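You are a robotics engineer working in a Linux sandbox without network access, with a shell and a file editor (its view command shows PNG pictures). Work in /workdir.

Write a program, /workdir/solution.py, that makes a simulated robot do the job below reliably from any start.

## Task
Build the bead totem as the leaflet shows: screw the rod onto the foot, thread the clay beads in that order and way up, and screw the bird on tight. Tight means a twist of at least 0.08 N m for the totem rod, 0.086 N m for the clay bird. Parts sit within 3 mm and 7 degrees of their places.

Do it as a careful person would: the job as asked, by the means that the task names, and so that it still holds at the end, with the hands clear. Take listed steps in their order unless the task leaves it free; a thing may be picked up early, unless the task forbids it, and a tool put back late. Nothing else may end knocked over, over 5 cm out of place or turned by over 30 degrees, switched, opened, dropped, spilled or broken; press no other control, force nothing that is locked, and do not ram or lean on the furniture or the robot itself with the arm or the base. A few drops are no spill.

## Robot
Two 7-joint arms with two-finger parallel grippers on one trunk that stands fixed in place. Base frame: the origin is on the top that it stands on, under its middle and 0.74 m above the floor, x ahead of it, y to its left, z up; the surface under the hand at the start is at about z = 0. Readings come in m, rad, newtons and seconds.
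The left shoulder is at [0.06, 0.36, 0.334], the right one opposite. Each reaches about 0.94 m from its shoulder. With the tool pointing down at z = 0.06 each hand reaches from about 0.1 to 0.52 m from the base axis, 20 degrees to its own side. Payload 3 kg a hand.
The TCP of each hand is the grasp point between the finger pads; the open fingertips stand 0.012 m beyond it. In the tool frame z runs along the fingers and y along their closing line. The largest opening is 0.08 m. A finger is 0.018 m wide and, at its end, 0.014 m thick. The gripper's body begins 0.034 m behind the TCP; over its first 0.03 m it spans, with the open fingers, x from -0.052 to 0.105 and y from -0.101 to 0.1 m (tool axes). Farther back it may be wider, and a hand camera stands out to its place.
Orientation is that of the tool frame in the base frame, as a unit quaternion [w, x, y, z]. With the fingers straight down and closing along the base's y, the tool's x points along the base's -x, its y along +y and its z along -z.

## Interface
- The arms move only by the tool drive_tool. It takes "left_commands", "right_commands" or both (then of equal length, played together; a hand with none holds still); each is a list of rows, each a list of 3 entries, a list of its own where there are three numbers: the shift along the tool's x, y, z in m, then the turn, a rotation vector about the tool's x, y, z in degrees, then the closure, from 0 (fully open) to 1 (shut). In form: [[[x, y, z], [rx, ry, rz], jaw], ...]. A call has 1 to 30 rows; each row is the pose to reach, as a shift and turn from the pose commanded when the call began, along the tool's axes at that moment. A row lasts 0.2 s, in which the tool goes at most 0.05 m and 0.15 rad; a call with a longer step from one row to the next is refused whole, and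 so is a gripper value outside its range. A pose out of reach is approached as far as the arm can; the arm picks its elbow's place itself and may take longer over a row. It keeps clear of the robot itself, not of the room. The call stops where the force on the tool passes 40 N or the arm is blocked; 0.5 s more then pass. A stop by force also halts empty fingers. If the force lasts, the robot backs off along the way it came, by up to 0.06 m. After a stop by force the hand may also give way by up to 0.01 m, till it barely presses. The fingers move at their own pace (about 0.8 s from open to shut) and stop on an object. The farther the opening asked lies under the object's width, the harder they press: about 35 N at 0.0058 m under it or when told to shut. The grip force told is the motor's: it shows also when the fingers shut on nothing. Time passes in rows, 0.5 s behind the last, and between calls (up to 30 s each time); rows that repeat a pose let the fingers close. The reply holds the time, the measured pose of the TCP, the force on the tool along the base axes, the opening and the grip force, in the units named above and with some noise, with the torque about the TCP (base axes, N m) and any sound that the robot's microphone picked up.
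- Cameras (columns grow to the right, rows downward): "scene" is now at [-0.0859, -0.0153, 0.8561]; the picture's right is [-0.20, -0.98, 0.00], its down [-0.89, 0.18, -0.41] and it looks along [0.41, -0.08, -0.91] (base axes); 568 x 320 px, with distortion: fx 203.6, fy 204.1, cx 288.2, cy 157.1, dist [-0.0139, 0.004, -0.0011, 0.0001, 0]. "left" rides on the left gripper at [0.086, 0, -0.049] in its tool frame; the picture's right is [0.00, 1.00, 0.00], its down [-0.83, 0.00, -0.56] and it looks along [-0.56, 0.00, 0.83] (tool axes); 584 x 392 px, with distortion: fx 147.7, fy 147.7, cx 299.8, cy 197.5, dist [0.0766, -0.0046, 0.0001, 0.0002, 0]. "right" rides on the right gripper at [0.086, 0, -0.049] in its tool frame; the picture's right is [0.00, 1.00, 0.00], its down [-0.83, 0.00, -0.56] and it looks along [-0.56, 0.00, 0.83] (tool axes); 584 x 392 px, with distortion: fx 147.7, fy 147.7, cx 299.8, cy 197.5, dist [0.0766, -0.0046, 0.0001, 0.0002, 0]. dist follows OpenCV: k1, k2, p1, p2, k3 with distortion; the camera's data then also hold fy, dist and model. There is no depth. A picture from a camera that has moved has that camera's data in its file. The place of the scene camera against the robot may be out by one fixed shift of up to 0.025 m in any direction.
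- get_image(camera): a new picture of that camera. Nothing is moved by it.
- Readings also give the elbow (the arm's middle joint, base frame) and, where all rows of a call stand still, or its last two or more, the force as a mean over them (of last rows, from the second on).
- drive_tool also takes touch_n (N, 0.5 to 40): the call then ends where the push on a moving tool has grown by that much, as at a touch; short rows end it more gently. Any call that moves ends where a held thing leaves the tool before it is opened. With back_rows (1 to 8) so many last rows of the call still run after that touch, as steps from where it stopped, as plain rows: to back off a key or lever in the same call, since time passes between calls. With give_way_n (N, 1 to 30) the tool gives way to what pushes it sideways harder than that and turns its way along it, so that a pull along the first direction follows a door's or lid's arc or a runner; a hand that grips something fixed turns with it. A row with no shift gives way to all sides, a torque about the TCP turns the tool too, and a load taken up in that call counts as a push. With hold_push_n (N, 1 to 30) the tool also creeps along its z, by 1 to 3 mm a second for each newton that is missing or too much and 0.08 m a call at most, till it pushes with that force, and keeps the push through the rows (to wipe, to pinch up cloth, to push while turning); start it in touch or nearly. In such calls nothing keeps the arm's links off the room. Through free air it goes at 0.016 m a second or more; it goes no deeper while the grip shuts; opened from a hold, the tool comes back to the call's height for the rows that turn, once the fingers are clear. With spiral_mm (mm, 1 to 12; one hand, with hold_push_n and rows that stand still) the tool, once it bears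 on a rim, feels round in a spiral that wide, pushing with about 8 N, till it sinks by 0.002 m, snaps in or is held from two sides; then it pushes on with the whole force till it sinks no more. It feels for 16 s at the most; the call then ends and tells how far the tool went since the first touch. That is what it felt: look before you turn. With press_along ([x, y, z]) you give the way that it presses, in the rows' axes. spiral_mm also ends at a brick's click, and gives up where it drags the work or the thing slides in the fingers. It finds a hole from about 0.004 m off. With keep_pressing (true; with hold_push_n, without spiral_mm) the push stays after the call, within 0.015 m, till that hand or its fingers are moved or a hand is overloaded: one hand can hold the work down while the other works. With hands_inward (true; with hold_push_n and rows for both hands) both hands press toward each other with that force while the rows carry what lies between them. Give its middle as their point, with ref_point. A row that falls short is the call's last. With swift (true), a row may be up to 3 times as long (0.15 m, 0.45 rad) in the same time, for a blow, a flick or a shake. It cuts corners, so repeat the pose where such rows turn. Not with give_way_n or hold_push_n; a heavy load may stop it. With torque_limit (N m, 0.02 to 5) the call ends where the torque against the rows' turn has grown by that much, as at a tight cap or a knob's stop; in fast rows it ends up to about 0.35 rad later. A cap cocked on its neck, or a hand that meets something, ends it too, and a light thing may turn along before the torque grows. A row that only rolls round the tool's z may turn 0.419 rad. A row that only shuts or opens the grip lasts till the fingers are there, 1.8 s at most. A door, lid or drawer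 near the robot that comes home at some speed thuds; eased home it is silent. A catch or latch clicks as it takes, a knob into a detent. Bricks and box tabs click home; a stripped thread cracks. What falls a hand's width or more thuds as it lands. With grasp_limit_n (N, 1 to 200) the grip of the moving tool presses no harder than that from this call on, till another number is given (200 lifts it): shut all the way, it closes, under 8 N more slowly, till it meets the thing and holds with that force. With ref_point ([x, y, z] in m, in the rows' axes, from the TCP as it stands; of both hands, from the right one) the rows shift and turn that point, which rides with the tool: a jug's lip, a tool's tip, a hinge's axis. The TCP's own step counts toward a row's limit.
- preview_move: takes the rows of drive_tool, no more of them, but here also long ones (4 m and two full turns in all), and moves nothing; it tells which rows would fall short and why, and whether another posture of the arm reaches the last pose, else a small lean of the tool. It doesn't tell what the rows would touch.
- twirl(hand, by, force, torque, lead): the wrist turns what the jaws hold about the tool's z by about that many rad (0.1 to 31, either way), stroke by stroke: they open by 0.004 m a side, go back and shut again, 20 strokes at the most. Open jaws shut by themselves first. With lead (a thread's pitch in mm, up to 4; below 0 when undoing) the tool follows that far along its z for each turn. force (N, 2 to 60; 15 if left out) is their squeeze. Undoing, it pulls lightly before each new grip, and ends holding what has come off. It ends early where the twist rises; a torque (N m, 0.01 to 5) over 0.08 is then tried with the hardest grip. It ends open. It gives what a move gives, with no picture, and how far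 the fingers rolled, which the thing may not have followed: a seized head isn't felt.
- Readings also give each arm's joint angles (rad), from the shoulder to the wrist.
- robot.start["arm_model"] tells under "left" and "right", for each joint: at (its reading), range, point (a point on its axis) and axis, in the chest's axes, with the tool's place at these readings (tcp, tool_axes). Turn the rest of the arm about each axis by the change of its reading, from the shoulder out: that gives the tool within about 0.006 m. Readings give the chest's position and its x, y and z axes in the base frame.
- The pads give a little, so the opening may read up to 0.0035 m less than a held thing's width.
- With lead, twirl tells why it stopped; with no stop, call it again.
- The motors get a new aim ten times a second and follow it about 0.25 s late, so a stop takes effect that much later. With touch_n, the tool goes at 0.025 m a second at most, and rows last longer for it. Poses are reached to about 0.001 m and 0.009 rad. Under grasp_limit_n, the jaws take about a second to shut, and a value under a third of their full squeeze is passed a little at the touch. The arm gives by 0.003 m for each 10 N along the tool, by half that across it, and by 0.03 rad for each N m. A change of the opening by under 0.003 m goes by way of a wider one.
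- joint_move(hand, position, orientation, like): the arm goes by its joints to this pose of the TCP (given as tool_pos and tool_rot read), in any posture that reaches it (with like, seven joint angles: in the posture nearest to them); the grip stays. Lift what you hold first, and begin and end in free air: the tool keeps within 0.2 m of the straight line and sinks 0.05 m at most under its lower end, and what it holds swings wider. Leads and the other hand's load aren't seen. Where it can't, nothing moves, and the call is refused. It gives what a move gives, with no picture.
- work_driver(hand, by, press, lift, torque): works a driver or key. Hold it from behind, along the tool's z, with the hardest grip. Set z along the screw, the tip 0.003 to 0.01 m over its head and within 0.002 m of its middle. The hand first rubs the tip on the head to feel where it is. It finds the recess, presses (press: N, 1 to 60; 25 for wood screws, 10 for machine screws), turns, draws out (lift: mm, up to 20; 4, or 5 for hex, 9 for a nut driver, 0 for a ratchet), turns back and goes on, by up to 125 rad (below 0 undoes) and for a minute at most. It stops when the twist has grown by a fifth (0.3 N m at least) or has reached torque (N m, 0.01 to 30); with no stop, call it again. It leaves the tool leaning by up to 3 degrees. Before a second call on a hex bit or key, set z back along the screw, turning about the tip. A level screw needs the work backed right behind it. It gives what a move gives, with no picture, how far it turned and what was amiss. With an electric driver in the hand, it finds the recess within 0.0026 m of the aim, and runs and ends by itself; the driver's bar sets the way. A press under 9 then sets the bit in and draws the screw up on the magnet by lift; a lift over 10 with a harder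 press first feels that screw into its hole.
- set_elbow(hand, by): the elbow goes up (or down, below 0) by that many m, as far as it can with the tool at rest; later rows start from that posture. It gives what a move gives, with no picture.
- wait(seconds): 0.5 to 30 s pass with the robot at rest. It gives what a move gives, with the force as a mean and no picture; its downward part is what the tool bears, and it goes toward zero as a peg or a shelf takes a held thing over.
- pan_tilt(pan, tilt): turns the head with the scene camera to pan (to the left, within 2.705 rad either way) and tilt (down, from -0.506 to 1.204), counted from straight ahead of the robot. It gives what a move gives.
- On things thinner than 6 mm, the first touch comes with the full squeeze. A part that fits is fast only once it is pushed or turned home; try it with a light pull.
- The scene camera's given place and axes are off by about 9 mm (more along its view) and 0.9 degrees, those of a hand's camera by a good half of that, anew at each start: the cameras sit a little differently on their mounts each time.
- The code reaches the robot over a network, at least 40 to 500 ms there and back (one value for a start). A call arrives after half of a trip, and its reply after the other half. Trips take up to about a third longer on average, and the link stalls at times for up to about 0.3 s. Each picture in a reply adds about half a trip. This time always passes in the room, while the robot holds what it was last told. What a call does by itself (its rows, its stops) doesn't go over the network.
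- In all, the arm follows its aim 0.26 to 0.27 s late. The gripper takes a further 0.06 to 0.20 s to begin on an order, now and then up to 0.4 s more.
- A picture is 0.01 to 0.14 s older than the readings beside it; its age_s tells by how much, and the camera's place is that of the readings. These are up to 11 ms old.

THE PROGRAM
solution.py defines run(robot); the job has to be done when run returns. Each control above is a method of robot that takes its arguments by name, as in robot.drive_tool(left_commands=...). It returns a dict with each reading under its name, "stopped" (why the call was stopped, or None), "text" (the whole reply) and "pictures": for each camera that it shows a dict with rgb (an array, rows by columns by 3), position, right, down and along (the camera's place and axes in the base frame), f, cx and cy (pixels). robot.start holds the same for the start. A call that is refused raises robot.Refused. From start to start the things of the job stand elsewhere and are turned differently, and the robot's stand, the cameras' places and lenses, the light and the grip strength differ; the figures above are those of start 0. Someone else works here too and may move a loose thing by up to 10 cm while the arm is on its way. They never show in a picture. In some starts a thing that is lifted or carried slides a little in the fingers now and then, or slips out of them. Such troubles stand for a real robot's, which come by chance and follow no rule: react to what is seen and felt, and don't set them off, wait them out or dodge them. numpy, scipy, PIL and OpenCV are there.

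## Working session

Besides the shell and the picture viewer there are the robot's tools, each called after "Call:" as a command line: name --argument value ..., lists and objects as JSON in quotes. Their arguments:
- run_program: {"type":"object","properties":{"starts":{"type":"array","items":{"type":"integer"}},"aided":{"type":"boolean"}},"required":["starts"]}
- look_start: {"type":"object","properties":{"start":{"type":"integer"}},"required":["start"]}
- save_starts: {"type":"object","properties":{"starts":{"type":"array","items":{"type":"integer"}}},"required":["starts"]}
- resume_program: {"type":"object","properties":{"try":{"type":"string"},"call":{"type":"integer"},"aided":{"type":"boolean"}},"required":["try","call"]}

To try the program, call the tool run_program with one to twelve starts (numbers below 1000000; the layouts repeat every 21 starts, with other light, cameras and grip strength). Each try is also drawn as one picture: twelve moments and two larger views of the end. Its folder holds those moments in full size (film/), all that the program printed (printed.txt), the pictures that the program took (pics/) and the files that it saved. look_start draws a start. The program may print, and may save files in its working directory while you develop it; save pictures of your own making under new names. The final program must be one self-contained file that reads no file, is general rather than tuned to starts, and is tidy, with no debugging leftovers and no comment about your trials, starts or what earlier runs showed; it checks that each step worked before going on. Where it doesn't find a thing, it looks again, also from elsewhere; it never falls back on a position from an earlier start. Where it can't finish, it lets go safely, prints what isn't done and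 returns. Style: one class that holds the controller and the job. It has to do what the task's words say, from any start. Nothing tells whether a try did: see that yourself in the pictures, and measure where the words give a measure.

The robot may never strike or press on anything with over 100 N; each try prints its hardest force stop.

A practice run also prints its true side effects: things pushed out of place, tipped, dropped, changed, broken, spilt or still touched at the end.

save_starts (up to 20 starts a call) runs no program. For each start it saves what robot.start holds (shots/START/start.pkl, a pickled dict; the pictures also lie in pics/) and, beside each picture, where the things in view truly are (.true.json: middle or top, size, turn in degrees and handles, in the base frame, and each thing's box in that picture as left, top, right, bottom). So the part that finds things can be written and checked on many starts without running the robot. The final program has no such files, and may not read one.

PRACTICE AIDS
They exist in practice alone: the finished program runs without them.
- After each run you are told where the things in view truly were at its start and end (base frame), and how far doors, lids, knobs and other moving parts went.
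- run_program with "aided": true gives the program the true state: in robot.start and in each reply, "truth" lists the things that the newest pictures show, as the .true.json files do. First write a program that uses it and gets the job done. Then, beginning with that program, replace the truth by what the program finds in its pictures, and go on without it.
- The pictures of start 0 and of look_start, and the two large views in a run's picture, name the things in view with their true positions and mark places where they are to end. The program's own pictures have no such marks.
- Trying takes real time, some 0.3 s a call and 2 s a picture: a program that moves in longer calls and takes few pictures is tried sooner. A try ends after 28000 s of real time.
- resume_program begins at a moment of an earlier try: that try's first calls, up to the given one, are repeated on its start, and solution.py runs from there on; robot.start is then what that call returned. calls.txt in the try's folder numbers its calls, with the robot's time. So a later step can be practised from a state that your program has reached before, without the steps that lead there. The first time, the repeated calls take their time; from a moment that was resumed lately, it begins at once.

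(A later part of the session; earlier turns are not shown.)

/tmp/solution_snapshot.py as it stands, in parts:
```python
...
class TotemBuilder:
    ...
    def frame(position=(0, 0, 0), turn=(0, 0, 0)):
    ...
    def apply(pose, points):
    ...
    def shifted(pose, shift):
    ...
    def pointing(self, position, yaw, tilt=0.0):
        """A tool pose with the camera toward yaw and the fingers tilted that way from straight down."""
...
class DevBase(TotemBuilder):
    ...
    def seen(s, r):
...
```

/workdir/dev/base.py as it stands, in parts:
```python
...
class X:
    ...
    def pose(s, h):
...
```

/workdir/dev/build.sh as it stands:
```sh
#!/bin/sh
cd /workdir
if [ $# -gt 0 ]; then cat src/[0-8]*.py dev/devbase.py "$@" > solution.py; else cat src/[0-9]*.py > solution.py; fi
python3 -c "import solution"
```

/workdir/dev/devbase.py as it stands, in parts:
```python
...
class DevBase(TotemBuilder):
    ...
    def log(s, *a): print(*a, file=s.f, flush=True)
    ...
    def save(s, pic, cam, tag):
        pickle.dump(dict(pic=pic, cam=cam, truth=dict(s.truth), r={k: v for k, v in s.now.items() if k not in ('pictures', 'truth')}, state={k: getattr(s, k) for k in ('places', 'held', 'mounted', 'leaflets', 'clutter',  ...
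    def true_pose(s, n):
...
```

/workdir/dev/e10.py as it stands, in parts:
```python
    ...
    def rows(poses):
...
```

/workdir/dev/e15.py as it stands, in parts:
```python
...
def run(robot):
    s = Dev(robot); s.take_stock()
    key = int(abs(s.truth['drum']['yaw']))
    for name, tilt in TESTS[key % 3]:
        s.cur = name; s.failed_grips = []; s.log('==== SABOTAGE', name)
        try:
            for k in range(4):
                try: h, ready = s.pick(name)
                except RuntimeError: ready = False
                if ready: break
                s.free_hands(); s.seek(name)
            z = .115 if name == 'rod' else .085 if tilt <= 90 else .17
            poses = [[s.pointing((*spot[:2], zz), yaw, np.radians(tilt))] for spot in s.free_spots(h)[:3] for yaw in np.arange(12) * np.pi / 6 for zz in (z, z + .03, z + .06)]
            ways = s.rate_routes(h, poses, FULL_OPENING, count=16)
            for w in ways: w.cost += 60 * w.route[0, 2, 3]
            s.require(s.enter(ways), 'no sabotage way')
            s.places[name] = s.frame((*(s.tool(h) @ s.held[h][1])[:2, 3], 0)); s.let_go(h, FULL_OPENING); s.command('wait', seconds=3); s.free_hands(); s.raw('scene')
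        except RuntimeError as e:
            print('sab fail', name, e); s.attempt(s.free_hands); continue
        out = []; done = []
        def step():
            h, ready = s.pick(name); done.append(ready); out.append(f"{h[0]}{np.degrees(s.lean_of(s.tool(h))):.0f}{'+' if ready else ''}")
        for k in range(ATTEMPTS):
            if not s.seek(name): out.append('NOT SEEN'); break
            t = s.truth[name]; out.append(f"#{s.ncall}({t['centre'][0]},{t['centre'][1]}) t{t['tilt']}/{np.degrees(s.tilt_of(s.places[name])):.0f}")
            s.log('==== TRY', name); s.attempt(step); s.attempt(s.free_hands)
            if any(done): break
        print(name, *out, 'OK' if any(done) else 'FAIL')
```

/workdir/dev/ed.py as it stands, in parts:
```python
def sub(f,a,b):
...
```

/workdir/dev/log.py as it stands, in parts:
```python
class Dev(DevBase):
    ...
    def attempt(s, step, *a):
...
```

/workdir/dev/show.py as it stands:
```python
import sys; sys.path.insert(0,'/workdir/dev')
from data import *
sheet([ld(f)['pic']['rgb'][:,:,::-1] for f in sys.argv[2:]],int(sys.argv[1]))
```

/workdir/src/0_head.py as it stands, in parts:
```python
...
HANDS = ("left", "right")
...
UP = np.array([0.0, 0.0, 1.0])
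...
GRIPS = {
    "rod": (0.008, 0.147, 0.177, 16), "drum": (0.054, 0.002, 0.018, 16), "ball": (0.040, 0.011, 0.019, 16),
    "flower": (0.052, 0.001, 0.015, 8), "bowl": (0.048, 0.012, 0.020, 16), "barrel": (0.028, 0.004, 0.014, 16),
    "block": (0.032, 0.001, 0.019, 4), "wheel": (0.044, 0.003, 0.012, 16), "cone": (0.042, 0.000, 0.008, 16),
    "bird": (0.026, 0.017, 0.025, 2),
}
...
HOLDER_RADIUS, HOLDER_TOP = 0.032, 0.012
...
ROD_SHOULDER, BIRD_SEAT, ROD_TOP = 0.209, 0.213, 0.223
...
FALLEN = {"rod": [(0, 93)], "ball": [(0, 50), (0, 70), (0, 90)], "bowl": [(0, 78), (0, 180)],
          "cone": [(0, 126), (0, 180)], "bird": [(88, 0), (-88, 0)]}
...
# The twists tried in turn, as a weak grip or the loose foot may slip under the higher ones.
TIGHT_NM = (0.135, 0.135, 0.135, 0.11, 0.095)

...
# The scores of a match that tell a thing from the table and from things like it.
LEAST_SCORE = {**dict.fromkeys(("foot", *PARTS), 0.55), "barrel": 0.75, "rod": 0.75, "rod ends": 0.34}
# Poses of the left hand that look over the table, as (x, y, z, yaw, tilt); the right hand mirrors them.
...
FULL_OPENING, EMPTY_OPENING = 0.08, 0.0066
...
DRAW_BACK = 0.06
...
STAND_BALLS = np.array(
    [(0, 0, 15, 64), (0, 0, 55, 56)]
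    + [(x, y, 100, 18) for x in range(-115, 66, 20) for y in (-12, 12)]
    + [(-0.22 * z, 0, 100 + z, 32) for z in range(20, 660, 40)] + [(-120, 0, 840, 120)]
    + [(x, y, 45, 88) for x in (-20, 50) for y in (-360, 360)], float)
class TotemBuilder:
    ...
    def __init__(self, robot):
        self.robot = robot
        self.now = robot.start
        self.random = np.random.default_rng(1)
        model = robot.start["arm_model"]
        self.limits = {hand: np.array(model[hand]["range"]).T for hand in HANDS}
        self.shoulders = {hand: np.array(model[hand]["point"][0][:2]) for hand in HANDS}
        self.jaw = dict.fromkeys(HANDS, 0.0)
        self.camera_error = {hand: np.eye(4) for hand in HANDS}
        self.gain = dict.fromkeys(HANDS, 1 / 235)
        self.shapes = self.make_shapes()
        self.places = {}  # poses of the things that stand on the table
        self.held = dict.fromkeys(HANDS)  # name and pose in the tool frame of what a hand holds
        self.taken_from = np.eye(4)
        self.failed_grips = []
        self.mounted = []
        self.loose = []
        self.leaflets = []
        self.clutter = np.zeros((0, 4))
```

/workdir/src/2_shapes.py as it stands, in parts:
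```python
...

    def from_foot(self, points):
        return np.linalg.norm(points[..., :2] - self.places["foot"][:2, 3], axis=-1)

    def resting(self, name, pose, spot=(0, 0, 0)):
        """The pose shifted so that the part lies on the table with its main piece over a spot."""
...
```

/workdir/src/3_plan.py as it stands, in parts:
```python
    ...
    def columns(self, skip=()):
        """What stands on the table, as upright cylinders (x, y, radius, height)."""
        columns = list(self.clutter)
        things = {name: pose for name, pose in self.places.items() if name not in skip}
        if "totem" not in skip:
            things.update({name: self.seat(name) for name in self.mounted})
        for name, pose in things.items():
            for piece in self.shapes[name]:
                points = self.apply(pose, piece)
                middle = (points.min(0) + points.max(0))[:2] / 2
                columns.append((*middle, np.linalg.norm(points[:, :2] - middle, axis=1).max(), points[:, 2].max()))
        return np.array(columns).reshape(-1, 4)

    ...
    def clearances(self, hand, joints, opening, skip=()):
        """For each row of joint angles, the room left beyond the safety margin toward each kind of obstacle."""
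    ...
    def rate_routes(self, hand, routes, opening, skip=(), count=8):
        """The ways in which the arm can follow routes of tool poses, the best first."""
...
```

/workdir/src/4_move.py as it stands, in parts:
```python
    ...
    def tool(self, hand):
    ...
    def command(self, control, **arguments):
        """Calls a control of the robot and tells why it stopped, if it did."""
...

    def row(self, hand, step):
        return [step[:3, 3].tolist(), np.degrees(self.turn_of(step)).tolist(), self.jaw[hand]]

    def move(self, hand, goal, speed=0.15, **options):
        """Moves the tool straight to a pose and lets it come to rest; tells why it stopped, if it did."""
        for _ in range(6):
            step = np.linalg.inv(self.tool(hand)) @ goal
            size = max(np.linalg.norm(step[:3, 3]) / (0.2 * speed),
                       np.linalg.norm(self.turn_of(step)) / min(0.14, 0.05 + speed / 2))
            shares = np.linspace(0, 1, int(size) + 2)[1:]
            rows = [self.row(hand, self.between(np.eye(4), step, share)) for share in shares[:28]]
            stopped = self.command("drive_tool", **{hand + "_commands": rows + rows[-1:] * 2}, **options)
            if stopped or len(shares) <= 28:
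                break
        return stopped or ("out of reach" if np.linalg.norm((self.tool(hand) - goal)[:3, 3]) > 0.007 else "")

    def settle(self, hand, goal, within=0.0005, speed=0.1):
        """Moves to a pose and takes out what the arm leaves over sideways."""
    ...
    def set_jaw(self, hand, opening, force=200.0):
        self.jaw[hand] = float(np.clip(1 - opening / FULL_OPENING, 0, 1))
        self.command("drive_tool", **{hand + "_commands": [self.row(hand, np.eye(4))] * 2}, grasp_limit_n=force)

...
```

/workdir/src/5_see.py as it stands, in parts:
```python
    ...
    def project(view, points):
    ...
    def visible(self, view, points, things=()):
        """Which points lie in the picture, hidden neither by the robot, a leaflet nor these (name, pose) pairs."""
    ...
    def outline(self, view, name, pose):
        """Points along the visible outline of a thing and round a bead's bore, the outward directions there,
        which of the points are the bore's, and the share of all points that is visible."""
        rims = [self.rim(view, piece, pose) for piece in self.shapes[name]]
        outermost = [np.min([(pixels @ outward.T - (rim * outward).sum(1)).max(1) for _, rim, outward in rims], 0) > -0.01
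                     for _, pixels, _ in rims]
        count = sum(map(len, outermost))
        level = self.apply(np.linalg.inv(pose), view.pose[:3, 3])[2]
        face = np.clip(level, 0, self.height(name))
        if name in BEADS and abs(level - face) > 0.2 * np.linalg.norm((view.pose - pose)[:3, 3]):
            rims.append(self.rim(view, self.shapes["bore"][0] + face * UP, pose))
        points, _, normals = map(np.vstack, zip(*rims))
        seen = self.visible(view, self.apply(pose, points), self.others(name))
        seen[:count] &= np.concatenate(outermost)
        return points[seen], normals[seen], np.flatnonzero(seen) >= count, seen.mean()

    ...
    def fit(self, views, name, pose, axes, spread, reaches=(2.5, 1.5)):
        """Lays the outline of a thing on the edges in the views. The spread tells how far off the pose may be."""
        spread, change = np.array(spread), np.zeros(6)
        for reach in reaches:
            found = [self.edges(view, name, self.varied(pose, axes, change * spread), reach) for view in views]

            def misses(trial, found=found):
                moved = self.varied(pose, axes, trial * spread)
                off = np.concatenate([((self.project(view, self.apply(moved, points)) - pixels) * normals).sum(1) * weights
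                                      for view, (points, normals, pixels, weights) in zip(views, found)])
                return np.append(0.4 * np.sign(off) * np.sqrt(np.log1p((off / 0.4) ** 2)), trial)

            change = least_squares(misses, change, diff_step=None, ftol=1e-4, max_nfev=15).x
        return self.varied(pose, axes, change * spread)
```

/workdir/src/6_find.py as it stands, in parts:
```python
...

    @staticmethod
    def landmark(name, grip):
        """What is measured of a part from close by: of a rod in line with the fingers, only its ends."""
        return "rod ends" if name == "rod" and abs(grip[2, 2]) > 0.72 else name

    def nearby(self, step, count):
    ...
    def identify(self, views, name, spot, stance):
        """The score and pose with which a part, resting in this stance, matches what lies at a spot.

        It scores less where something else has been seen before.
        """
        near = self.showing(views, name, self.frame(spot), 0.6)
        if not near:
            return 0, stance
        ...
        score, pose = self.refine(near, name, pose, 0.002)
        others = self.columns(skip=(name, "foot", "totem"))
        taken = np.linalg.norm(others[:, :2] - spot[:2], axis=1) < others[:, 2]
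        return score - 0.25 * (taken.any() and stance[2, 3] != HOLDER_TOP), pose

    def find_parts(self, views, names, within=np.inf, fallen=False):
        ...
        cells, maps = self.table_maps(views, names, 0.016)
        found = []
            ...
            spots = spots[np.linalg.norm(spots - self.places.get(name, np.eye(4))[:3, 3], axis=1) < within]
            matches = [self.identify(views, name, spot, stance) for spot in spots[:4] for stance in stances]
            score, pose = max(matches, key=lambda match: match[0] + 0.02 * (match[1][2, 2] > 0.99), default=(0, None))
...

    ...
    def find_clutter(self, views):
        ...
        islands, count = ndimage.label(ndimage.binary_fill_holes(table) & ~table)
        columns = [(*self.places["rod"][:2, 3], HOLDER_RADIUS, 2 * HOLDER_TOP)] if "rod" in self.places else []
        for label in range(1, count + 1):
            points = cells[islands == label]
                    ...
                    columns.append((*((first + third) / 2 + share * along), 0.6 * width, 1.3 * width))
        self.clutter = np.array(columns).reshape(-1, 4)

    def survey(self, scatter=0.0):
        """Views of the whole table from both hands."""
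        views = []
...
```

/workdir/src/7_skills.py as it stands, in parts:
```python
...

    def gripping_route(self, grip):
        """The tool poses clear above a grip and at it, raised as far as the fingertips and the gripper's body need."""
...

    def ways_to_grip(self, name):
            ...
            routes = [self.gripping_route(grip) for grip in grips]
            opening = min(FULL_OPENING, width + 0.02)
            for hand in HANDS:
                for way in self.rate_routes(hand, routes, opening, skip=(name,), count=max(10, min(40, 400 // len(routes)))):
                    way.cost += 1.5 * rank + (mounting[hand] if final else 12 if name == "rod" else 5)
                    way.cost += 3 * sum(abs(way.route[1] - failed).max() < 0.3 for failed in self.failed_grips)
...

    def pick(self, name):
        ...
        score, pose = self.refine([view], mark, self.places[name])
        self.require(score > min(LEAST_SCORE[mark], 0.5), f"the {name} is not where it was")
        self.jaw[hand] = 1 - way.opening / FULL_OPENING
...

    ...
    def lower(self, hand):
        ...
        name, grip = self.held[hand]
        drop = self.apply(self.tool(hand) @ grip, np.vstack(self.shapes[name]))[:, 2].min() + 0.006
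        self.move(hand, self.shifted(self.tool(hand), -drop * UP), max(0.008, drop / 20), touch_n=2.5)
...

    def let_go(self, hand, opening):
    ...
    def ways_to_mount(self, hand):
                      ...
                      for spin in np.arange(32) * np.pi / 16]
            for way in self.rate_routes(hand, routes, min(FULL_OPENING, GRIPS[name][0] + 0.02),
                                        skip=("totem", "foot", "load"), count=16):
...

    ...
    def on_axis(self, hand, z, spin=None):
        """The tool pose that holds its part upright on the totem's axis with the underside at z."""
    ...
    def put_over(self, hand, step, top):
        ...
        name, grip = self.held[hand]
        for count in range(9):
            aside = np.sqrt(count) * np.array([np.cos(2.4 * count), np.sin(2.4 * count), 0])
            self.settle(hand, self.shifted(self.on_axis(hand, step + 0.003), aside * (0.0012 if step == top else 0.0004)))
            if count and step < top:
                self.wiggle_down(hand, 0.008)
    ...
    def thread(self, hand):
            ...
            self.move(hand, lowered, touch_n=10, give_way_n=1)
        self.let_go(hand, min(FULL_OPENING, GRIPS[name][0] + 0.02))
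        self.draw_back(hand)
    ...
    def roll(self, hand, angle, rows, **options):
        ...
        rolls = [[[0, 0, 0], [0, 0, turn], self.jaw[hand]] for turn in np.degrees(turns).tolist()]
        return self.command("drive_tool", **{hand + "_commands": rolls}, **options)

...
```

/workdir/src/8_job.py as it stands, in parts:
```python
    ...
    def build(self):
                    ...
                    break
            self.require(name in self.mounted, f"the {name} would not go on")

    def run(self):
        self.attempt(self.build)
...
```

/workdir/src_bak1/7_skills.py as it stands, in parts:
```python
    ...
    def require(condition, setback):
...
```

```bash
cd /workdir; export OMP_NUM_THREADS=1; ls runs/028_start17/p2[5-9]*rod*; python3 dev/p6.py rod $(ls runs/028_start17/p2[6-9]*rod_lookround* | head -3); python3 dev/lg.py 28_19 138-178 | grep -v "park/travel" | grep -v "refine \(drum\|ball\|flower\|bowl\|barrel\|block\|wheel\|cone\|foot\|bird\)" | cut -c1-180
```

```text
runs/028_start17/p250_right_rod_pick.pkl
runs/028_start17/p255_right_rod_setdown0.pkl
runs/028_start17/p258_right_rod_setdown0.pkl
runs/028_start17/p268_right_rod_lookround.pkl
runs/028_start17/p271_right_rod_lookround.pkl
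runs/028_start17/p274_right_rod_lookround.pkl
runs/028_start17/p281_right_rod_lookround.pkl
runs/028_start17/p285_right_rod_lookround.pkl
runs/028_start17/p288_right_rod_lookround.pkl
runs/028_start17/p295_right_rod_lookround.pkl
runs/028_start17/p298_right_rod_lookround.pkl
[ 0.38    0.1504 -0.0063] [0.366, 0.151, 0.095] 0
blobs [[0.228, 0.34], [0.29, 0.33], [0.245, 0.447], [0.255, 0.397], [0.365, 0.15], [0.143, 0.092]]
[0.2275 0.34  ] 2 0.26 [0.2243 0.3466 0.    ] 0 0
[0.2275 0.34  ] 2 0.39 [0.228  0.3452 0.012 ] 0 0
[0.2275 0.34  ] 3 0.68 [0.2267 0.3345 0.0133] 93 93
[0.29 0.33] 3 0.3 [0.2907 0.3348 0.    ] 0 0
[0.29 0.33] 3 0.52 [0.2913 0.3321 0.012 ] 0 0
[0.29 0.33] 3 0.76 [0.2908 0.325  0.0133] 93 103
[0.245  0.4475] 0 0 [0. 0. 0.] 0 0
[0.245  0.4475] 0 0 [0.    0.    0.012] 0 0
[0.245  0.4475] 3 0 [-0.008  -0.      0.0133] 93 0
[0.255  0.3975] 3 0.19 [0.271 0.404 0.   ] 0 0
[0.255  0.3975] 2 0.43 [0.2589 0.3852 0.012 ] 0 0
[0.255  0.3975] 3 0.42 [0.2495 0.4003 0.0133] 93 94
['rod']

#138 pick r .3201 -.4407 .2223 F -.2 .02 -.32 o .0282 .0
#139 pick r .3188 -.4406 .1777 F .27 .17 .08 o .0282 .0
#140 pick/look r .3188 -.4405 .1777 F .02 -.36 -.08 o .0282 .0
#142 pick/settle r .3193 -.4397 .1767 F .09 .04 .24 o .0282 .1
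#143 pick/settle r .3203 -.4402 .1767 F -.01 -.2 .19 o .0282 .1
#144 pick/settle r .3189 -.4405 .1768 F -.08 .2 .4 o .0282 .0
#145 pick/settle r .3198 -.4407 .1768 F .05 -.09 -.07 o .0282 .0
#146 pick/set_jaw r .3198 -.4406 .1767 F -.07 .3 .18 o .0078 18.3 | T rod .32 -.44 .108 180.0 0
#147 pick r .3195 -.4406 .227 F -.07 -.16 -1.32 o .0077 19.7 | T rod .32 -.44 .139 176.0 0
#148 pick/look r .3195 -.4406 .227 F -.06 -.29 -1.46 o .0077 19.7
 check_grip rod ends .44 .3121 -.4442 .0585
 check_grip rod ends .29 .3199 -.4409 .0638
SLID .0064 .0005 .1686
#150 approach/enter/travel r .3517 -.3984 .2124 F .1 -.4 -2.0 o .0077 19.8 | T rod .355 -.37 .129 -176.0 19
#151 approach/enter/travel r .2803 .1305 .2184 F .3 .4 -1.9 o .0073 19.1 | T rod .278 .131 .129 -27.0 1
#152 free_hands/set_down/approach/look r .2806 .1303 .2185 F .08 -.16 -1.33 o .0073 19.8
 check_grip rod ends .38 .2803 .1298 .0358
 check_grip rod ends .27 .2803 .1298 .0483
#154 free_hands/set_down r .2811 .1301 .1897 F .05 .03 -1.59 o .0073 19.3 | T rod .278 .131 .1 -27.0 1
#155 set_down/lower r .281 .1303 .1848 F .2 .6 .6 o .0073 19.4 5 TOUCH | T rod .278 .131 .096 -27.0 1
#156 set_down/lower/let_go/set_jaw r .281 .1302 .1847 F -.22 -.16 -.16 o .0801 .0 | T rod .277 .131 .095 -27.0 0
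#157 set_down/lower/draw_back r .2817 .1301 .245 F -.08 -.45 .13 o .0801 .0
#160 look_round/enter/travel r .3531 .1705 .2704 F -.6 .1 -.4 o .0801 .0
#161 seek/look_round/look r .353 .1706 .2704 F .04 -.01 .11 o .0801 .0
#163 look_round/enter/travel r .2578 .1157 .271 F .2 -.2 -.6 o .0801 .1
#164 seek/look_round/look r .2579 .1157 .271 F .41 .06 -.2 o .0801 .0
#166 look_round/enter/travel r .284 .1001 .2707 F -.3 -.5 -.5 o .0801 .1
#167 seek/look_round/look r .2839 .1001 .2707 F -.1 .25 .08 o .0801 .1
 refine rod 3 .64 .2247 .2453 0. yaw 0 tilt 0
 refine rod 3 .54 .226 .2427 .012 yaw 0 tilt 0
 refine rod 3 .89 .2242 .2375 .0133 yaw -92 tilt 93
 refine rod 3 .75 .2872 .2361 0. yaw 0 tilt 0
 refine rod 3 .61 .2861 .2312 .012 yaw 0 tilt 0
 refine rod 3 .93 .29 .227 .0133 yaw -76 tilt 93
 refine rod 3 1.04 .2765 .1303 0. yaw 0 tilt 0
 refine rod 3 .81 .2765 .1303 .012 yaw 0 tilt 0
 refine rod 3 .64 .2754 .1218 .0133 yaw -92 tilt 93
 refine rod 3 .47 .2543 .3445 0. yaw 0 tilt 0
 refine rod 3 .46 .2547 .3428 .012 yaw 0 tilt 0
 refine rod 3 .71 .2446 .3505 .0133 yaw -88 tilt 93
#171 enter/travel l .4541 .2367 .4974 F -.6 .4 -.2 o .0801 .0
#172 enter/travel l .2764 .1309 .2149 F -.8 .1 .7 o .0801 .1
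#173 pick/approach/look l .2764 .1307 .215 F .26 -.07 .05 o .0801 .1
MOVED
#175 pick/approach/look l .2764 .1307 .215 F -.18 -.2 -.08 o .0801 .0
 refine rod ends 1 .55 .2776 .1315 0. yaw 0 tilt 0
#177 pick l .2774 .1313 .2099 F .27 .14 -.49 o .0277 .0
#178 pick l .2778 .1308 .1644 F -.16 -.31 -.02 o .0277 .1
```

```bash
cd /workdir; for s in 4 19; do grep -B1 "not where it was" runs/028_start$s/log.txt | grep refine | cut -c1-90; done; python3 dev/lg.py 28_4 88-140 | grep "refine rod.*93\|look_round/look" | head -20 | cut -c1-100; python3 dev/show.py 3 $(ls runs/028_start4/p08*rod_pick0*) $(ls runs/028_start19/p2[01]*rod_pick0* | head -1) $(ls runs/028_start19/p39*bird_pick0*| head -1)
```

```text
   refine rod 1 0.42 [0.3455 0.0759 0.0133] yaw 118 tilt 93
   refine rod 1 0.4 [0.1691 0.1942 0.0133] yaw 151 tilt 93
   refine rod 1 0.42 [0.1685 0.1938 0.0133] yaw 150 tilt 93
   refine rod 1 0.42 [0.168  0.1944 0.0133] yaw 150 tilt 93
   refine rod 1 0.42 [0.1685 0.1942 0.0133] yaw 150 tilt 93
   refine rod 1 0.42 [0.1687 0.1939 0.0133] yaw 150 tilt 93
   refine rod 1 0.41 [0.1683 0.1942 0.0133] yaw 150 tilt 93
   refine rod 1 0.4 [0.1691 0.1938 0.0133] yaw 150 tilt 93
   refine rod 1 0.42 [0.1682 0.194  0.0133] yaw 150 tilt 93
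   refine rod 1 0.32 [0.1711 0.1946 0.0133] yaw 151 tilt 93
   refine rod 1 0.41 [0.1687 0.194  0.0133] yaw 150 tilt 93
   refine bird 1 0.42 [0.3952 0.0397 0.0123] yaw -177 tilt 88
   refine bird 1 0.45 [0.3946 0.0408 0.0123] yaw -177 tilt 88
   refine bird 1 0.43 [0.3949 0.0403 0.0123] yaw -176 tilt 88
   refine bird 1 0.41 [0.3951 0.04   0.0123] yaw -177 tilt 88
   refine bird 1 0.43 [0.395  0.0401 0.0123] yaw -177 tilt 88
   refine bird 1 0.44 [0.3938 0.0411 0.0123] yaw -175 tilt 88
   refine bird 1 0.43 [0.3943 0.0396 0.0123] yaw -176 tilt 88
   refine bird 1 0.43 [0.395  0.0401 0.0123] yaw -177 tilt 88
   refine bird 1 0.42 [0.3953 0.04   0.0123] yaw -178 tilt 88
   refine bird 1 0.46 [0.3947 0.0408 0.0123] yaw -177 tilt 88
#94 seek/look_round/look l .3439 .1018 .271 F -.01 -.16 .21 o .08 .1
#97 seek/look_round/look l .3183 .0865 .2707 F .17 -.21 -.1 o .08 .2
#100 seek/look_round/look l .4131 .0313 .2707 F .08 .01 -.03 o .08 .1
 refine rod 3 .76 .2205 .2362 .0133 yaw -118 tilt 93
 refine rod 3 .62 .3456 .066 .0133 yaw 119 tilt 93
```

View /workdir/v/a.png

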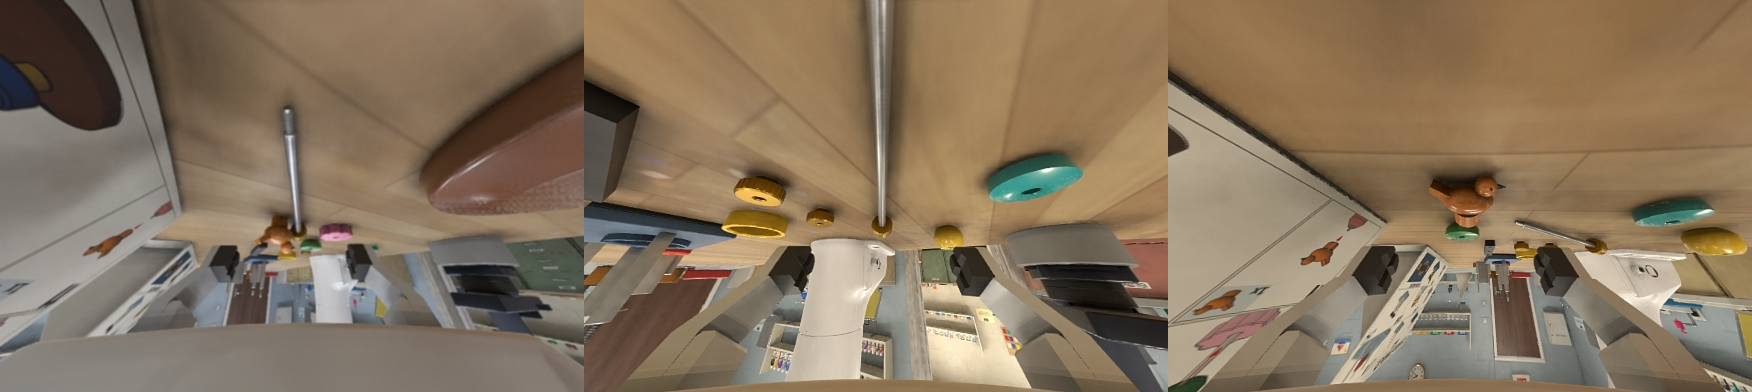

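```bash
cd /workdir; python3 - <<'E'
import sys; sys.path.insert(0,'dev')
from ed import *
sub('7_skills.py','''        self.require(score > min(LEAST_SCORE[mark], 0.5), f"the {name} is not where it was")''','''        least = min(LEAST_SCORE[mark], 0.5 if pose[2, 2] > 0.99 else 0.28)
        self.require(score > least, f"the {name} is not where it was")''')
sub('6_find.py','''        columns = [(*self.places["rod"][:2, 3], HOLDER_RADIUS, 2 * HOLDER_TOP)] if "rod" in self.places else []
''','''        columns = []
''')
sub('6_find.py','''        self.clutter = np.array(columns).reshape(-1, 4)
''','''        self.clutter = np.array(columns).reshape(-1, 4)
        if "rod" in self.places:
            self.holder = [(*self.places["rod"][:2, 3], HOLDER_RADIUS, 2 * HOLDER_TOP)]
''')
sub('6_find.py','skip=(name, "foot", "totem"))','skip=(name, "foot", "totem", "holder"))')
sub('6_find.py','return score - 0.25 * (taken.any() and stance[2, 3] != HOLDER_TOP), pose','return score - (0.5 if name == "rod" else 0.25) * taken.any(), pose')
sub('6_find.py','spots[:4]','spots[:8]')
sub('3_plan.py','columns = list(self.clutter)','columns = list(self.clutter) + ([] if "holder" in skip else self.holder)')
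sub('0_head.py','''        self.clutter = np.zeros((0, 4))
''','''        self.holder = []
        self.clutter = np.zeros((0, 4))
''')
sub('0_head.py','"rod": 0.75, "rod ends"','"rod": 0.6, "rod ends"')
t=open('dev/e15.py').read().replace("s.log('==== SABOTAGE', name)","s.log('==== SABOTAGE', name)\n        if name not in s.places: continue").replace("print('sab fail', name, e); s.attempt(s.free_hands); continue","print('sab fail', name, str(e)[:30]); s.attempt(s.free_hands)")
open('dev/e15.py','w').write(t)
t=open('dev/devbase.py').read().replace("'clutter', 'camera_error'","'clutter', 'holder', 'camera_error'"); open('dev/devbase.py','w').write(t)
E
dev/build.sh dev/log.py dev/e15.py; export OMP_NUM_THREADS=1; python3 dev/p6.py rod $(ls runs/028_start17/p2[6-9]*rod_lookround* | head -3) | awk '$0~/ 0\.[5-9]| 1\.|rod/' | tail -5; (python3 dev/p1.py 0 2 > /tmp/a0 2>&1 & python3 dev/p4.py 0 1 > /tmp/a1 2>&1; wait); cat /tmp/a0 /tmp/a1 | cut -c1-230
```

```text
[0.29 0.33] 3 0.51 [0.2908 0.325  0.0133] 93 103
[0.365 0.15 ] 3 1.06 [0.3665 0.1511 0.    ] 0 0
[0.365 0.15 ] 3 0.84 [0.3665 0.1511 0.012 ] 0 0
[0.365 0.15 ] 3 0.64 [0.3586 0.1483 0.0133] 93 24
['rod']
rt0 1 0.0|1 0.0|foo 71/17|rod 91/80/49|dru 108/21|bal 111/47|flo 105/0|bow 112/0|bar 107/66|blo 98/0|whe 108/0|con 99/0|bir 79/27 2 14 9
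t12 1 0.0|1 0.0|foo 68/29|rod 95/83/63|dru 106/19|bal 110/49|flo 102/0|bow 110/0|bar 102/64|blo 97/0|whe 109/0|con 111/0|bir 78/29 2 2 8
rt6 1 0.0|1 0.0|foo 67/30|rod 95/80/57|dru 114/21|bal 113/48|flo 103/0|bow 114/0|bar 105/62|blo 97/0|whe 109/0|con 108/0|bir 77/29 2 0 8
t21 1 0.0|1 0.0|foo 71/17|rod 98/87/49|dru 109/22|bal 112/42|flo 100/0|bow 111/0|bar 107/69|blo 98/0|whe 108/0|con 99/0|bir 82/28 2 0 7
t23 1 0.0|1 0.0|foo 68/16|rod 83/79/62|dru 105/20|bal 108/51|flo 98/0|bow 110/0|bar 103/50|blo 92/0|whe 105/0|con 108/0|bir 81/25 2 0 8
t26 1 0.0|1 0.0|foo 70/36|rod 100/84/71|dru 99/22|bal 109/53|flo 105/0|bow 112/0|bar 103/68|blo 99/0|whe 109/0|con 112/0|bir 85/27 2 14 8
t28 1 0.0|1 0.0|foo 70/26|rod 101/92/51|dru 95/21|bal 111/55|flo 105/0|bow 113/0|bar 104/64|blo 97/0|whe 111/0|con 105/0|bir 83/28 2 1 8
t33 1 0.0|1 0.0|foo 68/25|rod 100/84/57|dru 109/17|bal 109/62|flo 102/0|bow 112/0|bar 107/60|blo 99/0|whe 110/0|con 111/0|bir 78/31 2 0 8
t39 1 0.0|1 0.0|foo 68/21|rod 99/86/61|dru 102/21|bal 107/50|flo 102/0|bow 112/0|bar 107/61|blo 100/0|whe 108/0|con 110/0|bir 82/23 2 5 8
4_start0 true rod 0.91 | barrel 0.66 [-0.22  0.43] t0
_start10 true rod 0.98
_start12 true rod 0.95
4_start3 true rod 1.03
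4_start6 true rod 0.95
4_start7 true rod 0.99
_start21 true rod 0.98 | barrel 0.69 [-0.22  0.43] t0
_start22 true rod 0.94
_start23 true rod 0.83
_start25 true rod 0.95
_start26 true rod 1.01 | barrel 0.68 [-0.22 -0.23] t0
_start27 true rod 0.89
_start28 true rod 1.02
_start30 true rod 0.99
_start33 true rod 1.00
_start36 true rod 0.90
_start39 true rod 0.99
_start41 true rod 0.98
```

```bash
cd /workdir; dev/build.sh; awk 'length>120 {print FILENAME": "FNR": "length": "$0}' src/*.py; python3 - <<'E'
import re,ast
t=open('solution.py').read(); tree=ast.parse(t)
names=[n.id for st in tree.body if isinstance(st,ast.Assign) for tg in st.targets for n in ast.walk(tg) if isinstance(n,ast.Name)]
print('unused consts',[n for n in names if len(re.findall(r'\b'+n+r'\b',t))<2])
f=[n.name for n in ast.walk(tree) if isinstance(n,ast.FunctionDef)]
print('unused funcs',[n for n in f if len(re.findall(r'(self\.|[ (\[])'+n+r'\b',t))<2])
E
python3 -m pyflakes solution.py 2>&1 | head; wc solution.py; grep -n -B2 -A1 "# -----" solution.py | head -80
```

```text
src/2_shapes.py: 40: 125:         return self.shifted(pose, np.subtract(spot, (*main[:2], self.apply(pose, np.vstack(self.shapes[name]))[:, 2].min())))
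src/3_plan.py: 163: 123:             blocked = np.flatnonzero((z < floor) | (z > ceiling) | (self.clearances(hand, line, opening) <= needed).any(1))
src/5_see.py: 13: 123:         balls = np.vstack([STAND_BALLS / 1000] + [np.column_stack([middles[0], radii - 0.002]) for middles, radii in arms])
src/5_see.py: 25: 124:         view.lab = cv2.cvtColor(cv2.GaussianBlur(0.85 * balanced, (0, 0), 0.5), cv2.COLOR_RGB2Lab) * np.float32([0.4, 1, 1])
src/5_see.py: 36: 121:         flat = local[..., :2] / np.maximum(local[..., 2:], 0.36 * np.linalg.norm(local[..., :2], axis=-1, keepdims=True))
src/5_see.py: 89: 124:             spots.append((rays / np.linalg.norm(rays, axis=1, keepdims=True), np.sqrt(marks / marks.sum(1, keepdims=True))))
src/5_see.py: 134: 122:         outermost = [np.min([(pixels @ outward.T - (rim * outward).sum(1)).max(1) for _, rim, outward in rims], 0) > -0.01
src/5_see.py: 192: 123:                 off = np.concatenate([((self.project(view, self.apply(moved, points)) - pixels) * normals).sum(1) * weights
src/6_find.py: 12: 123:             seen, pixels = cv2.resize(seen, counts.shape[::-1], interpolation=cv2.INTER_NEAREST), self.project(view, cells)
src/6_find.py: 83: 128:                 stances += [self.resting(name, self.frame(turn=(*turn, 0))) for turn in np.radians(FALLEN.get(name, [(0, 90)]))]
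src/6_find.py: 166: 124:             poses = [[self.shifted(self.pointing((*spot[:2], z), yaw, tilt), out * np.array([np.cos(yaw), np.sin(yaw), 0]))]
src/7_skills.py: 57: 125:                 for way in self.rate_routes(hand, routes, opening, skip=(name,), count=max(10, min(40, 400 // len(routes)))):
src/7_skills.py: 132: 132:             downs = [self.resting(name, self.pointing(UP, spin, np.clip(upright, -limit, limit)) @ grip, spot) @ np.linalg.inv(grip)
src/7_skills.py: 223: 126:         self.command("drive_tool", **{hand + "_commands": [self.row(hand, self.frame(shift)) for shift in shifts]}, touch_n=9)
src/7_skills.py: 226: 124:         """Lowers the held part over a step of the stud or rod, giving way to its chamfer. If it catches, it feels round."""
src/7_skills.py: 230: 122:             self.settle(hand, self.shifted(self.on_axis(hand, step + 0.003), aside * (0.0012 if step == top else 0.0004)))
src/7_skills.py: 255: 125:         return [self.on_axis(hand, ROD_TOP + 0.04, spin), entered, tilted, lowered, lowered @ self.frame((0, 0, -DRAW_BACK))]
unused consts []
unused funcs ['__init__']
python3.13: No module named pyflakes
 1343  8974 75228 solution.py
138-        self.clutter = np.zeros((0, 4))
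139-
140:    # ------------------------------------------------------------------ geometry
141-
--
247-        return self.frame((*self.places["foot"][:2, 3], z))
248-
249:    # ------------------------------------------------------------------ arm model and planning
250-
--
445-        return None
446-
447:    # ------------------------------------------------------------------ moving
448-
--
533-        return self.travel(hand, np.array(PARKED))
534-
535:    # ------------------------------------------------------------------ cameras
536-
--
647-        return chosen.sum() > 80
648-
649:    # ------------------------------------------------------------------ matching shapes to views
650-
--
731-        return self.varied(pose, axes, change * spread)
732-
733:    # ------------------------------------------------------------------ finding things
734-
--
929-                   for name in self.find_parts([view], missed, 0.13))
930-
931:    # ------------------------------------------------------------------ picking and setting down
932-
--
1096-        self.move(hand, self.tool(hand) @ self.frame((0, 0, -DRAW_BACK)), **options)
1097-
1098:    # ------------------------------------------------------------------ bringing a part to the totem
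1099-
--
1169-        self.lift_off(hand, top, f"the hole of the {name} was not found")
1170-
1171:    # ------------------------------------------------------------------ threading
1172-
--
1203-        self.set_jaw(hand, FULL_OPENING)
1204-
1205:    # ------------------------------------------------------------------ screwing
1206-
--
1270-        self.draw_back(hand)
1271-
1272:    # ------------------------------------------------------------------ the job
1273-
```

```bash
cd /workdir; python3 - <<'E'
import sys; sys.path.insert(0,'dev')
from ed import *
sub('2_shapes.py','''        return self.shifted(pose, np.subtract(spot, (*main[:2], self.apply(pose, np.vstack(self.shapes[name]))[:, 2].min())))
''','''        return self.shifted(pose, np.subtract(spot, (*main[:2], self.lowest(name, pose))))
''')
sub('2_shapes.py','''    def from_foot(self, points):''','''    def lowest(self, name, pose):
        return self.apply(pose, np.vstack(self.shapes[name]))[:, 2].min()

    def from_foot(self, points):''')
sub('7_skills.py','drop = self.apply(self.tool(hand) @ grip, np.vstack(self.shapes[name]))[:, 2].min() + 0.006','drop = self.lowest(name, self.tool(hand) @ grip) + 0.006')
sub('3_plan.py','''            blocked = np.flatnonzero((z < floor) | (z > ceiling) | (self.clearances(hand, line, opening) <= needed).any(1))
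''','''            tight = (self.clearances(hand, line, opening) <= needed).any(1)
            blocked = np.flatnonzero(tight | (z < floor) | (z > ceiling))
''')
sub('5_see.py','''        balls = np.vstack([STAND_BALLS / 1000] + [np.column_stack([middles[0], radii - 0.002]) for middles, radii in arms])
''','''        balls = np.vstack([np.column_stack([middles[0], radii - 0.002]) for middles, radii in arms]
                          + [STAND_BALLS / 1000])
''')
sub('5_see.py','''        view.lab = cv2.cvtColor(cv2.GaussianBlur(0.85 * balanced, (0, 0), 0.5), cv2.COLOR_RGB2Lab) * np.float32([0.4, 1, 1])
''','''        smooth = cv2.GaussianBlur(0.85 * balanced, (0, 0), 0.5)
        view.lab = cv2.cvtColor(smooth, cv2.COLOR_RGB2Lab) * np.float32([0.4, 1, 1])
''')
sub('5_see.py','''        flat = local[..., :2] / np.maximum(local[..., 2:], 0.36 * np.linalg.norm(local[..., :2], axis=-1, keepdims=True))
''','''        depth = np.maximum(local[..., 2:], 0.36 * np.linalg.norm(local[..., :2], axis=-1, keepdims=True))
        flat = local[..., :2] / depth
''')
sub('5_see.py','''            spots.append((rays / np.linalg.norm(rays, axis=1, keepdims=True), np.sqrt(marks / marks.sum(1, keepdims=True))))
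''','''            spots.append((rays / np.linalg.norm(rays, axis=1, keepdims=True),
                          np.sqrt(marks / marks.sum(1, keepdims=True))))
''')
sub('5_see.py','''        outermost = [np.min([(pixels @ outward.T - (rim * outward).sum(1)).max(1) for _, rim, outward in rims], 0) > -0.01
                     for _, pixels, _ in rims]
        count = sum(map(len, outermost))
''','''        pixels = np.vstack([rim for _, rim, _ in rims])
        outside = np.min([(pixels @ outward.T - (rim * outward).sum(1)).max(1) for _, rim, outward in rims], 0)
''')
sub('5_see.py','''        seen[:count] &= np.concatenate(outermost)
        return points[seen], normals[seen], np.flatnonzero(seen) >= count, seen.mean()''','''        seen[:len(pixels)] &= outside > -0.01
        return points[seen], normals[seen], np.flatnonzero(seen) >= len(pixels), seen.mean()''')
sub('5_see.py','''        """Points along the visible outline of a thing and round a bead's bore, the outward directions there,
        which of the points are the bore's, and the share of all points that is visible."""''','''        """Points along the visible outline of a thing and round a bead's bore.

        Also returns the outward directions there, which points are the bore's, and the share that is visible.
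        """''')
sub('5_see.py','''                off = np.concatenate([((self.project(view, self.apply(moved, points)) - pixels) * normals).sum(1) * weights
                                      for view, (points, normals, pixels, weights) in zip(views, found)])
''','''                off = np.concatenate([
                    ((self.project(view, self.apply(moved, points)) - pixels) * normals).sum(1) * weights
                    for view, (points, normals, pixels, weights) in zip(views, found)])
''')
sub('5_see.py','change, diff_step=None, ftol','change, ftol')
sub('6_find.py','''            seen, pixels = cv2.resize(seen, counts.shape[::-1], interpolation=cv2.INTER_NEAREST), self.project(view, cells)
''','''            seen = cv2.resize(seen, counts.shape[::-1], interpolation=cv2.INTER_NEAREST)
            pixels = self.project(view, cells)
''')
sub('6_find.py','''                stances += [self.resting(name, self.frame(turn=(*turn, 0))) for turn in np.radians(FALLEN.get(name, [(0, 90)]))]
''','''                turns = np.radians(FALLEN.get(name, [(0, 90)]))
                stances += [self.resting(name, self.frame(turn=(*turn, 0))) for turn in turns]
''')
sub('6_find.py','''            poses = [[self.shifted(self.pointing((*spot[:2], z), yaw, tilt), out * np.array([np.cos(yaw), np.sin(yaw), 0]))]
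''','''            poses = [[self.pointing((spot[0] + out * np.cos(yaw), spot[1] + out * np.sin(yaw), z), yaw, tilt)]
''')
sub('7_skills.py','''            opening = min(FULL_OPENING, width + 0.02)
            for hand in HANDS:
                for way in self.rate_routes(hand, routes, opening, skip=(name,), count=max(10, min(40, 400 // len(routes)))):
''','''            opening, count = self.clear_opening(width), max(10, min(40, 400 // len(routes)))
            for hand in HANDS:
                for way in self.rate_routes(hand, routes, opening, skip=(name,), count=count):
''')
sub('7_skills.py','''routes, min(FULL_OPENING, GRIPS[name][0] + 0.02),''','''routes, self.clear_opening(GRIPS[name][0]),''')
sub('7_skills.py','''self.let_go(hand, min(FULL_OPENING, GRIPS[name][0] + 0.02))''','''self.let_go(hand, self.clear_opening(GRIPS[name][0]))''')
sub('7_skills.py','''    def gripping_route(self, grip):''','''    @staticmethod
    def clear_opening(width):
        return min(FULL_OPENING, width + 0.02)

    def gripping_route(self, grip):''')
sub('7_skills.py','''            downs = [self.resting(name, self.pointing(UP, spin, np.clip(upright, -limit, limit)) @ grip, spot) @ np.linalg.inv(grip)
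                     for spot in spots for spin in np.arange(12) * np.pi / 6]
            ways = self.rate_routes(hand, [[self.shifted(down, 0.05 * UP), down, down @ self.frame((0, 0, -0.06))]
                                           for down in downs], FULL_OPENING, skip=("load",))
''','''            lean = np.clip(upright, -limit, limit)
            downs = [self.resting(name, self.pointing(UP, spin, lean) @ grip, spot) @ np.linalg.inv(grip)
                     for spot in spots for spin in np.arange(12) * np.pi / 6]
            routes = [[self.shifted(down, 0.05 * UP), down, down @ self.frame((0, 0, -DRAW_BACK))] for down in downs]
            ways = self.rate_routes(hand, routes, FULL_OPENING, skip=("load",))
''')
sub('7_skills.py','''        self.command("drive_tool", **{hand + "_commands": [self.row(hand, self.frame(shift)) for shift in shifts]}, touch_n=9)
''','''        self.drive(hand, [self.row(hand, self.frame(shift)) for shift in shifts], touch_n=9)
''')
sub('7_skills.py','''return self.command("drive_tool", **{hand + "_commands": rolls}, **options)''','''return self.drive(hand, rolls, **options)''')
sub('4_move.py','''self.command("drive_tool", **{hand + "_commands": rows + rows[-1:] * 2}, **options)''','''self.drive(hand, rows + rows[-1:] * 2, **options)''')
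sub('4_move.py','''self.command("drive_tool", **{hand + "_commands": [self.row(hand, np.eye(4))] * 2}, grasp_limit_n=force)''','''self.drive(hand, [self.row(hand, np.eye(4))] * 2, grasp_limit_n=force)''')
sub('4_move.py','''    def row(self, hand, step):''','''    def drive(self, hand, rows, **options):
        return self.command("drive_tool", **{hand + "_commands": rows}, **options)

    def row(self, hand, step):''')
sub('7_skills.py','''        """Lowers the held part over a step of the stud or rod, giving way to its chamfer. If it catches, it feels round."""''','''        """Lowers the held part over a step of the stud or rod, giving way sideways. If it catches, it feels round."""''')
sub('7_skills.py','''            aside = np.sqrt(count) * np.array([np.cos(2.4 * count), np.sin(2.4 * count), 0])
            self.settle(hand, self.shifted(self.on_axis(hand, step + 0.003), aside * (0.0012 if step == top else 0.0004)))
''','''            aside = spacing * np.sqrt(count) * np.array([np.cos(2.4 * count), np.sin(2.4 * count), 0])
            self.settle(hand, self.shifted(self.on_axis(hand, step + 0.003), aside))
''')
sub('7_skills.py','''        for count in range(9):
''','''        spacing = 0.0012 if step == top else 0.0004
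        for count in range(9):
''')
sub('7_skills.py','''        return [self.on_axis(hand, ROD_TOP + 0.04, spin), entered, tilted, lowered, lowered @ self.frame((0, 0, -DRAW_BACK))]
''','''        above = self.on_axis(hand, ROD_TOP + 0.04, spin)
        return [above, entered, tilted, lowered, lowered @ self.frame((0, 0, -DRAW_BACK))]
''')
sub('0_head.py','0.135, 0.11, 0.095)','0.135, 0.11, 0.095, 0.088)')
sub('8_job.py','''            self.require(name in self.mounted, f"the {name} would not go on")
''','''            self.require(name in self.mounted, f"the {name} would not go on")
            self.require(name not in self.loose, f"the {name} would not get tight")
''')
E
dev/build.sh; awk 'length>120 {print FILENAME": "FNR": "length": "$0}' src/*.py; dev/build.sh dev/log.py dev/e15.py; export OMP_NUM_THREADS=1; (python3 dev/p1.py 0 6 > /tmp/a0 2>&1 & python3 dev/t2.py 2 9 > /tmp/a1 2>&1; wait); cat /tmp/a0 /tmp/a1 | cut -c1-230
```

```text
rt0 1 0.0|1 0.0|foo 71/17|rod 91/80/49|dru 108/21|bal 111/47|flo 105/0|bow 112/0|bar 107/66|blo 98/0|whe 108/0|con 99/0|bir 79/27 2 14 7
t21 1 0.0|1 0.0|foo 71/17|rod 98/87/49|dru 109/22|bal 112/42|flo 100/0|bow 111/0|bar 107/69|blo 98/0|whe 108/0|con 99/0|bir 82/28 2 0 7
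t28 1 0.0|1 0.0|foo 70/26|rod 101/92/51|dru 95/21|bal 111/55|flo 105/0|bow 113/0|bar 104/64|blo 97/0|whe 111/0|con 105/0|bir 83/28 2 1 7
2 rod r0 6.0/2.1 m4 3s|blo l-27 12.6R/1.1 m5 2s 17
9 bir l20 10.2R/0.3 m4 3s 18
```

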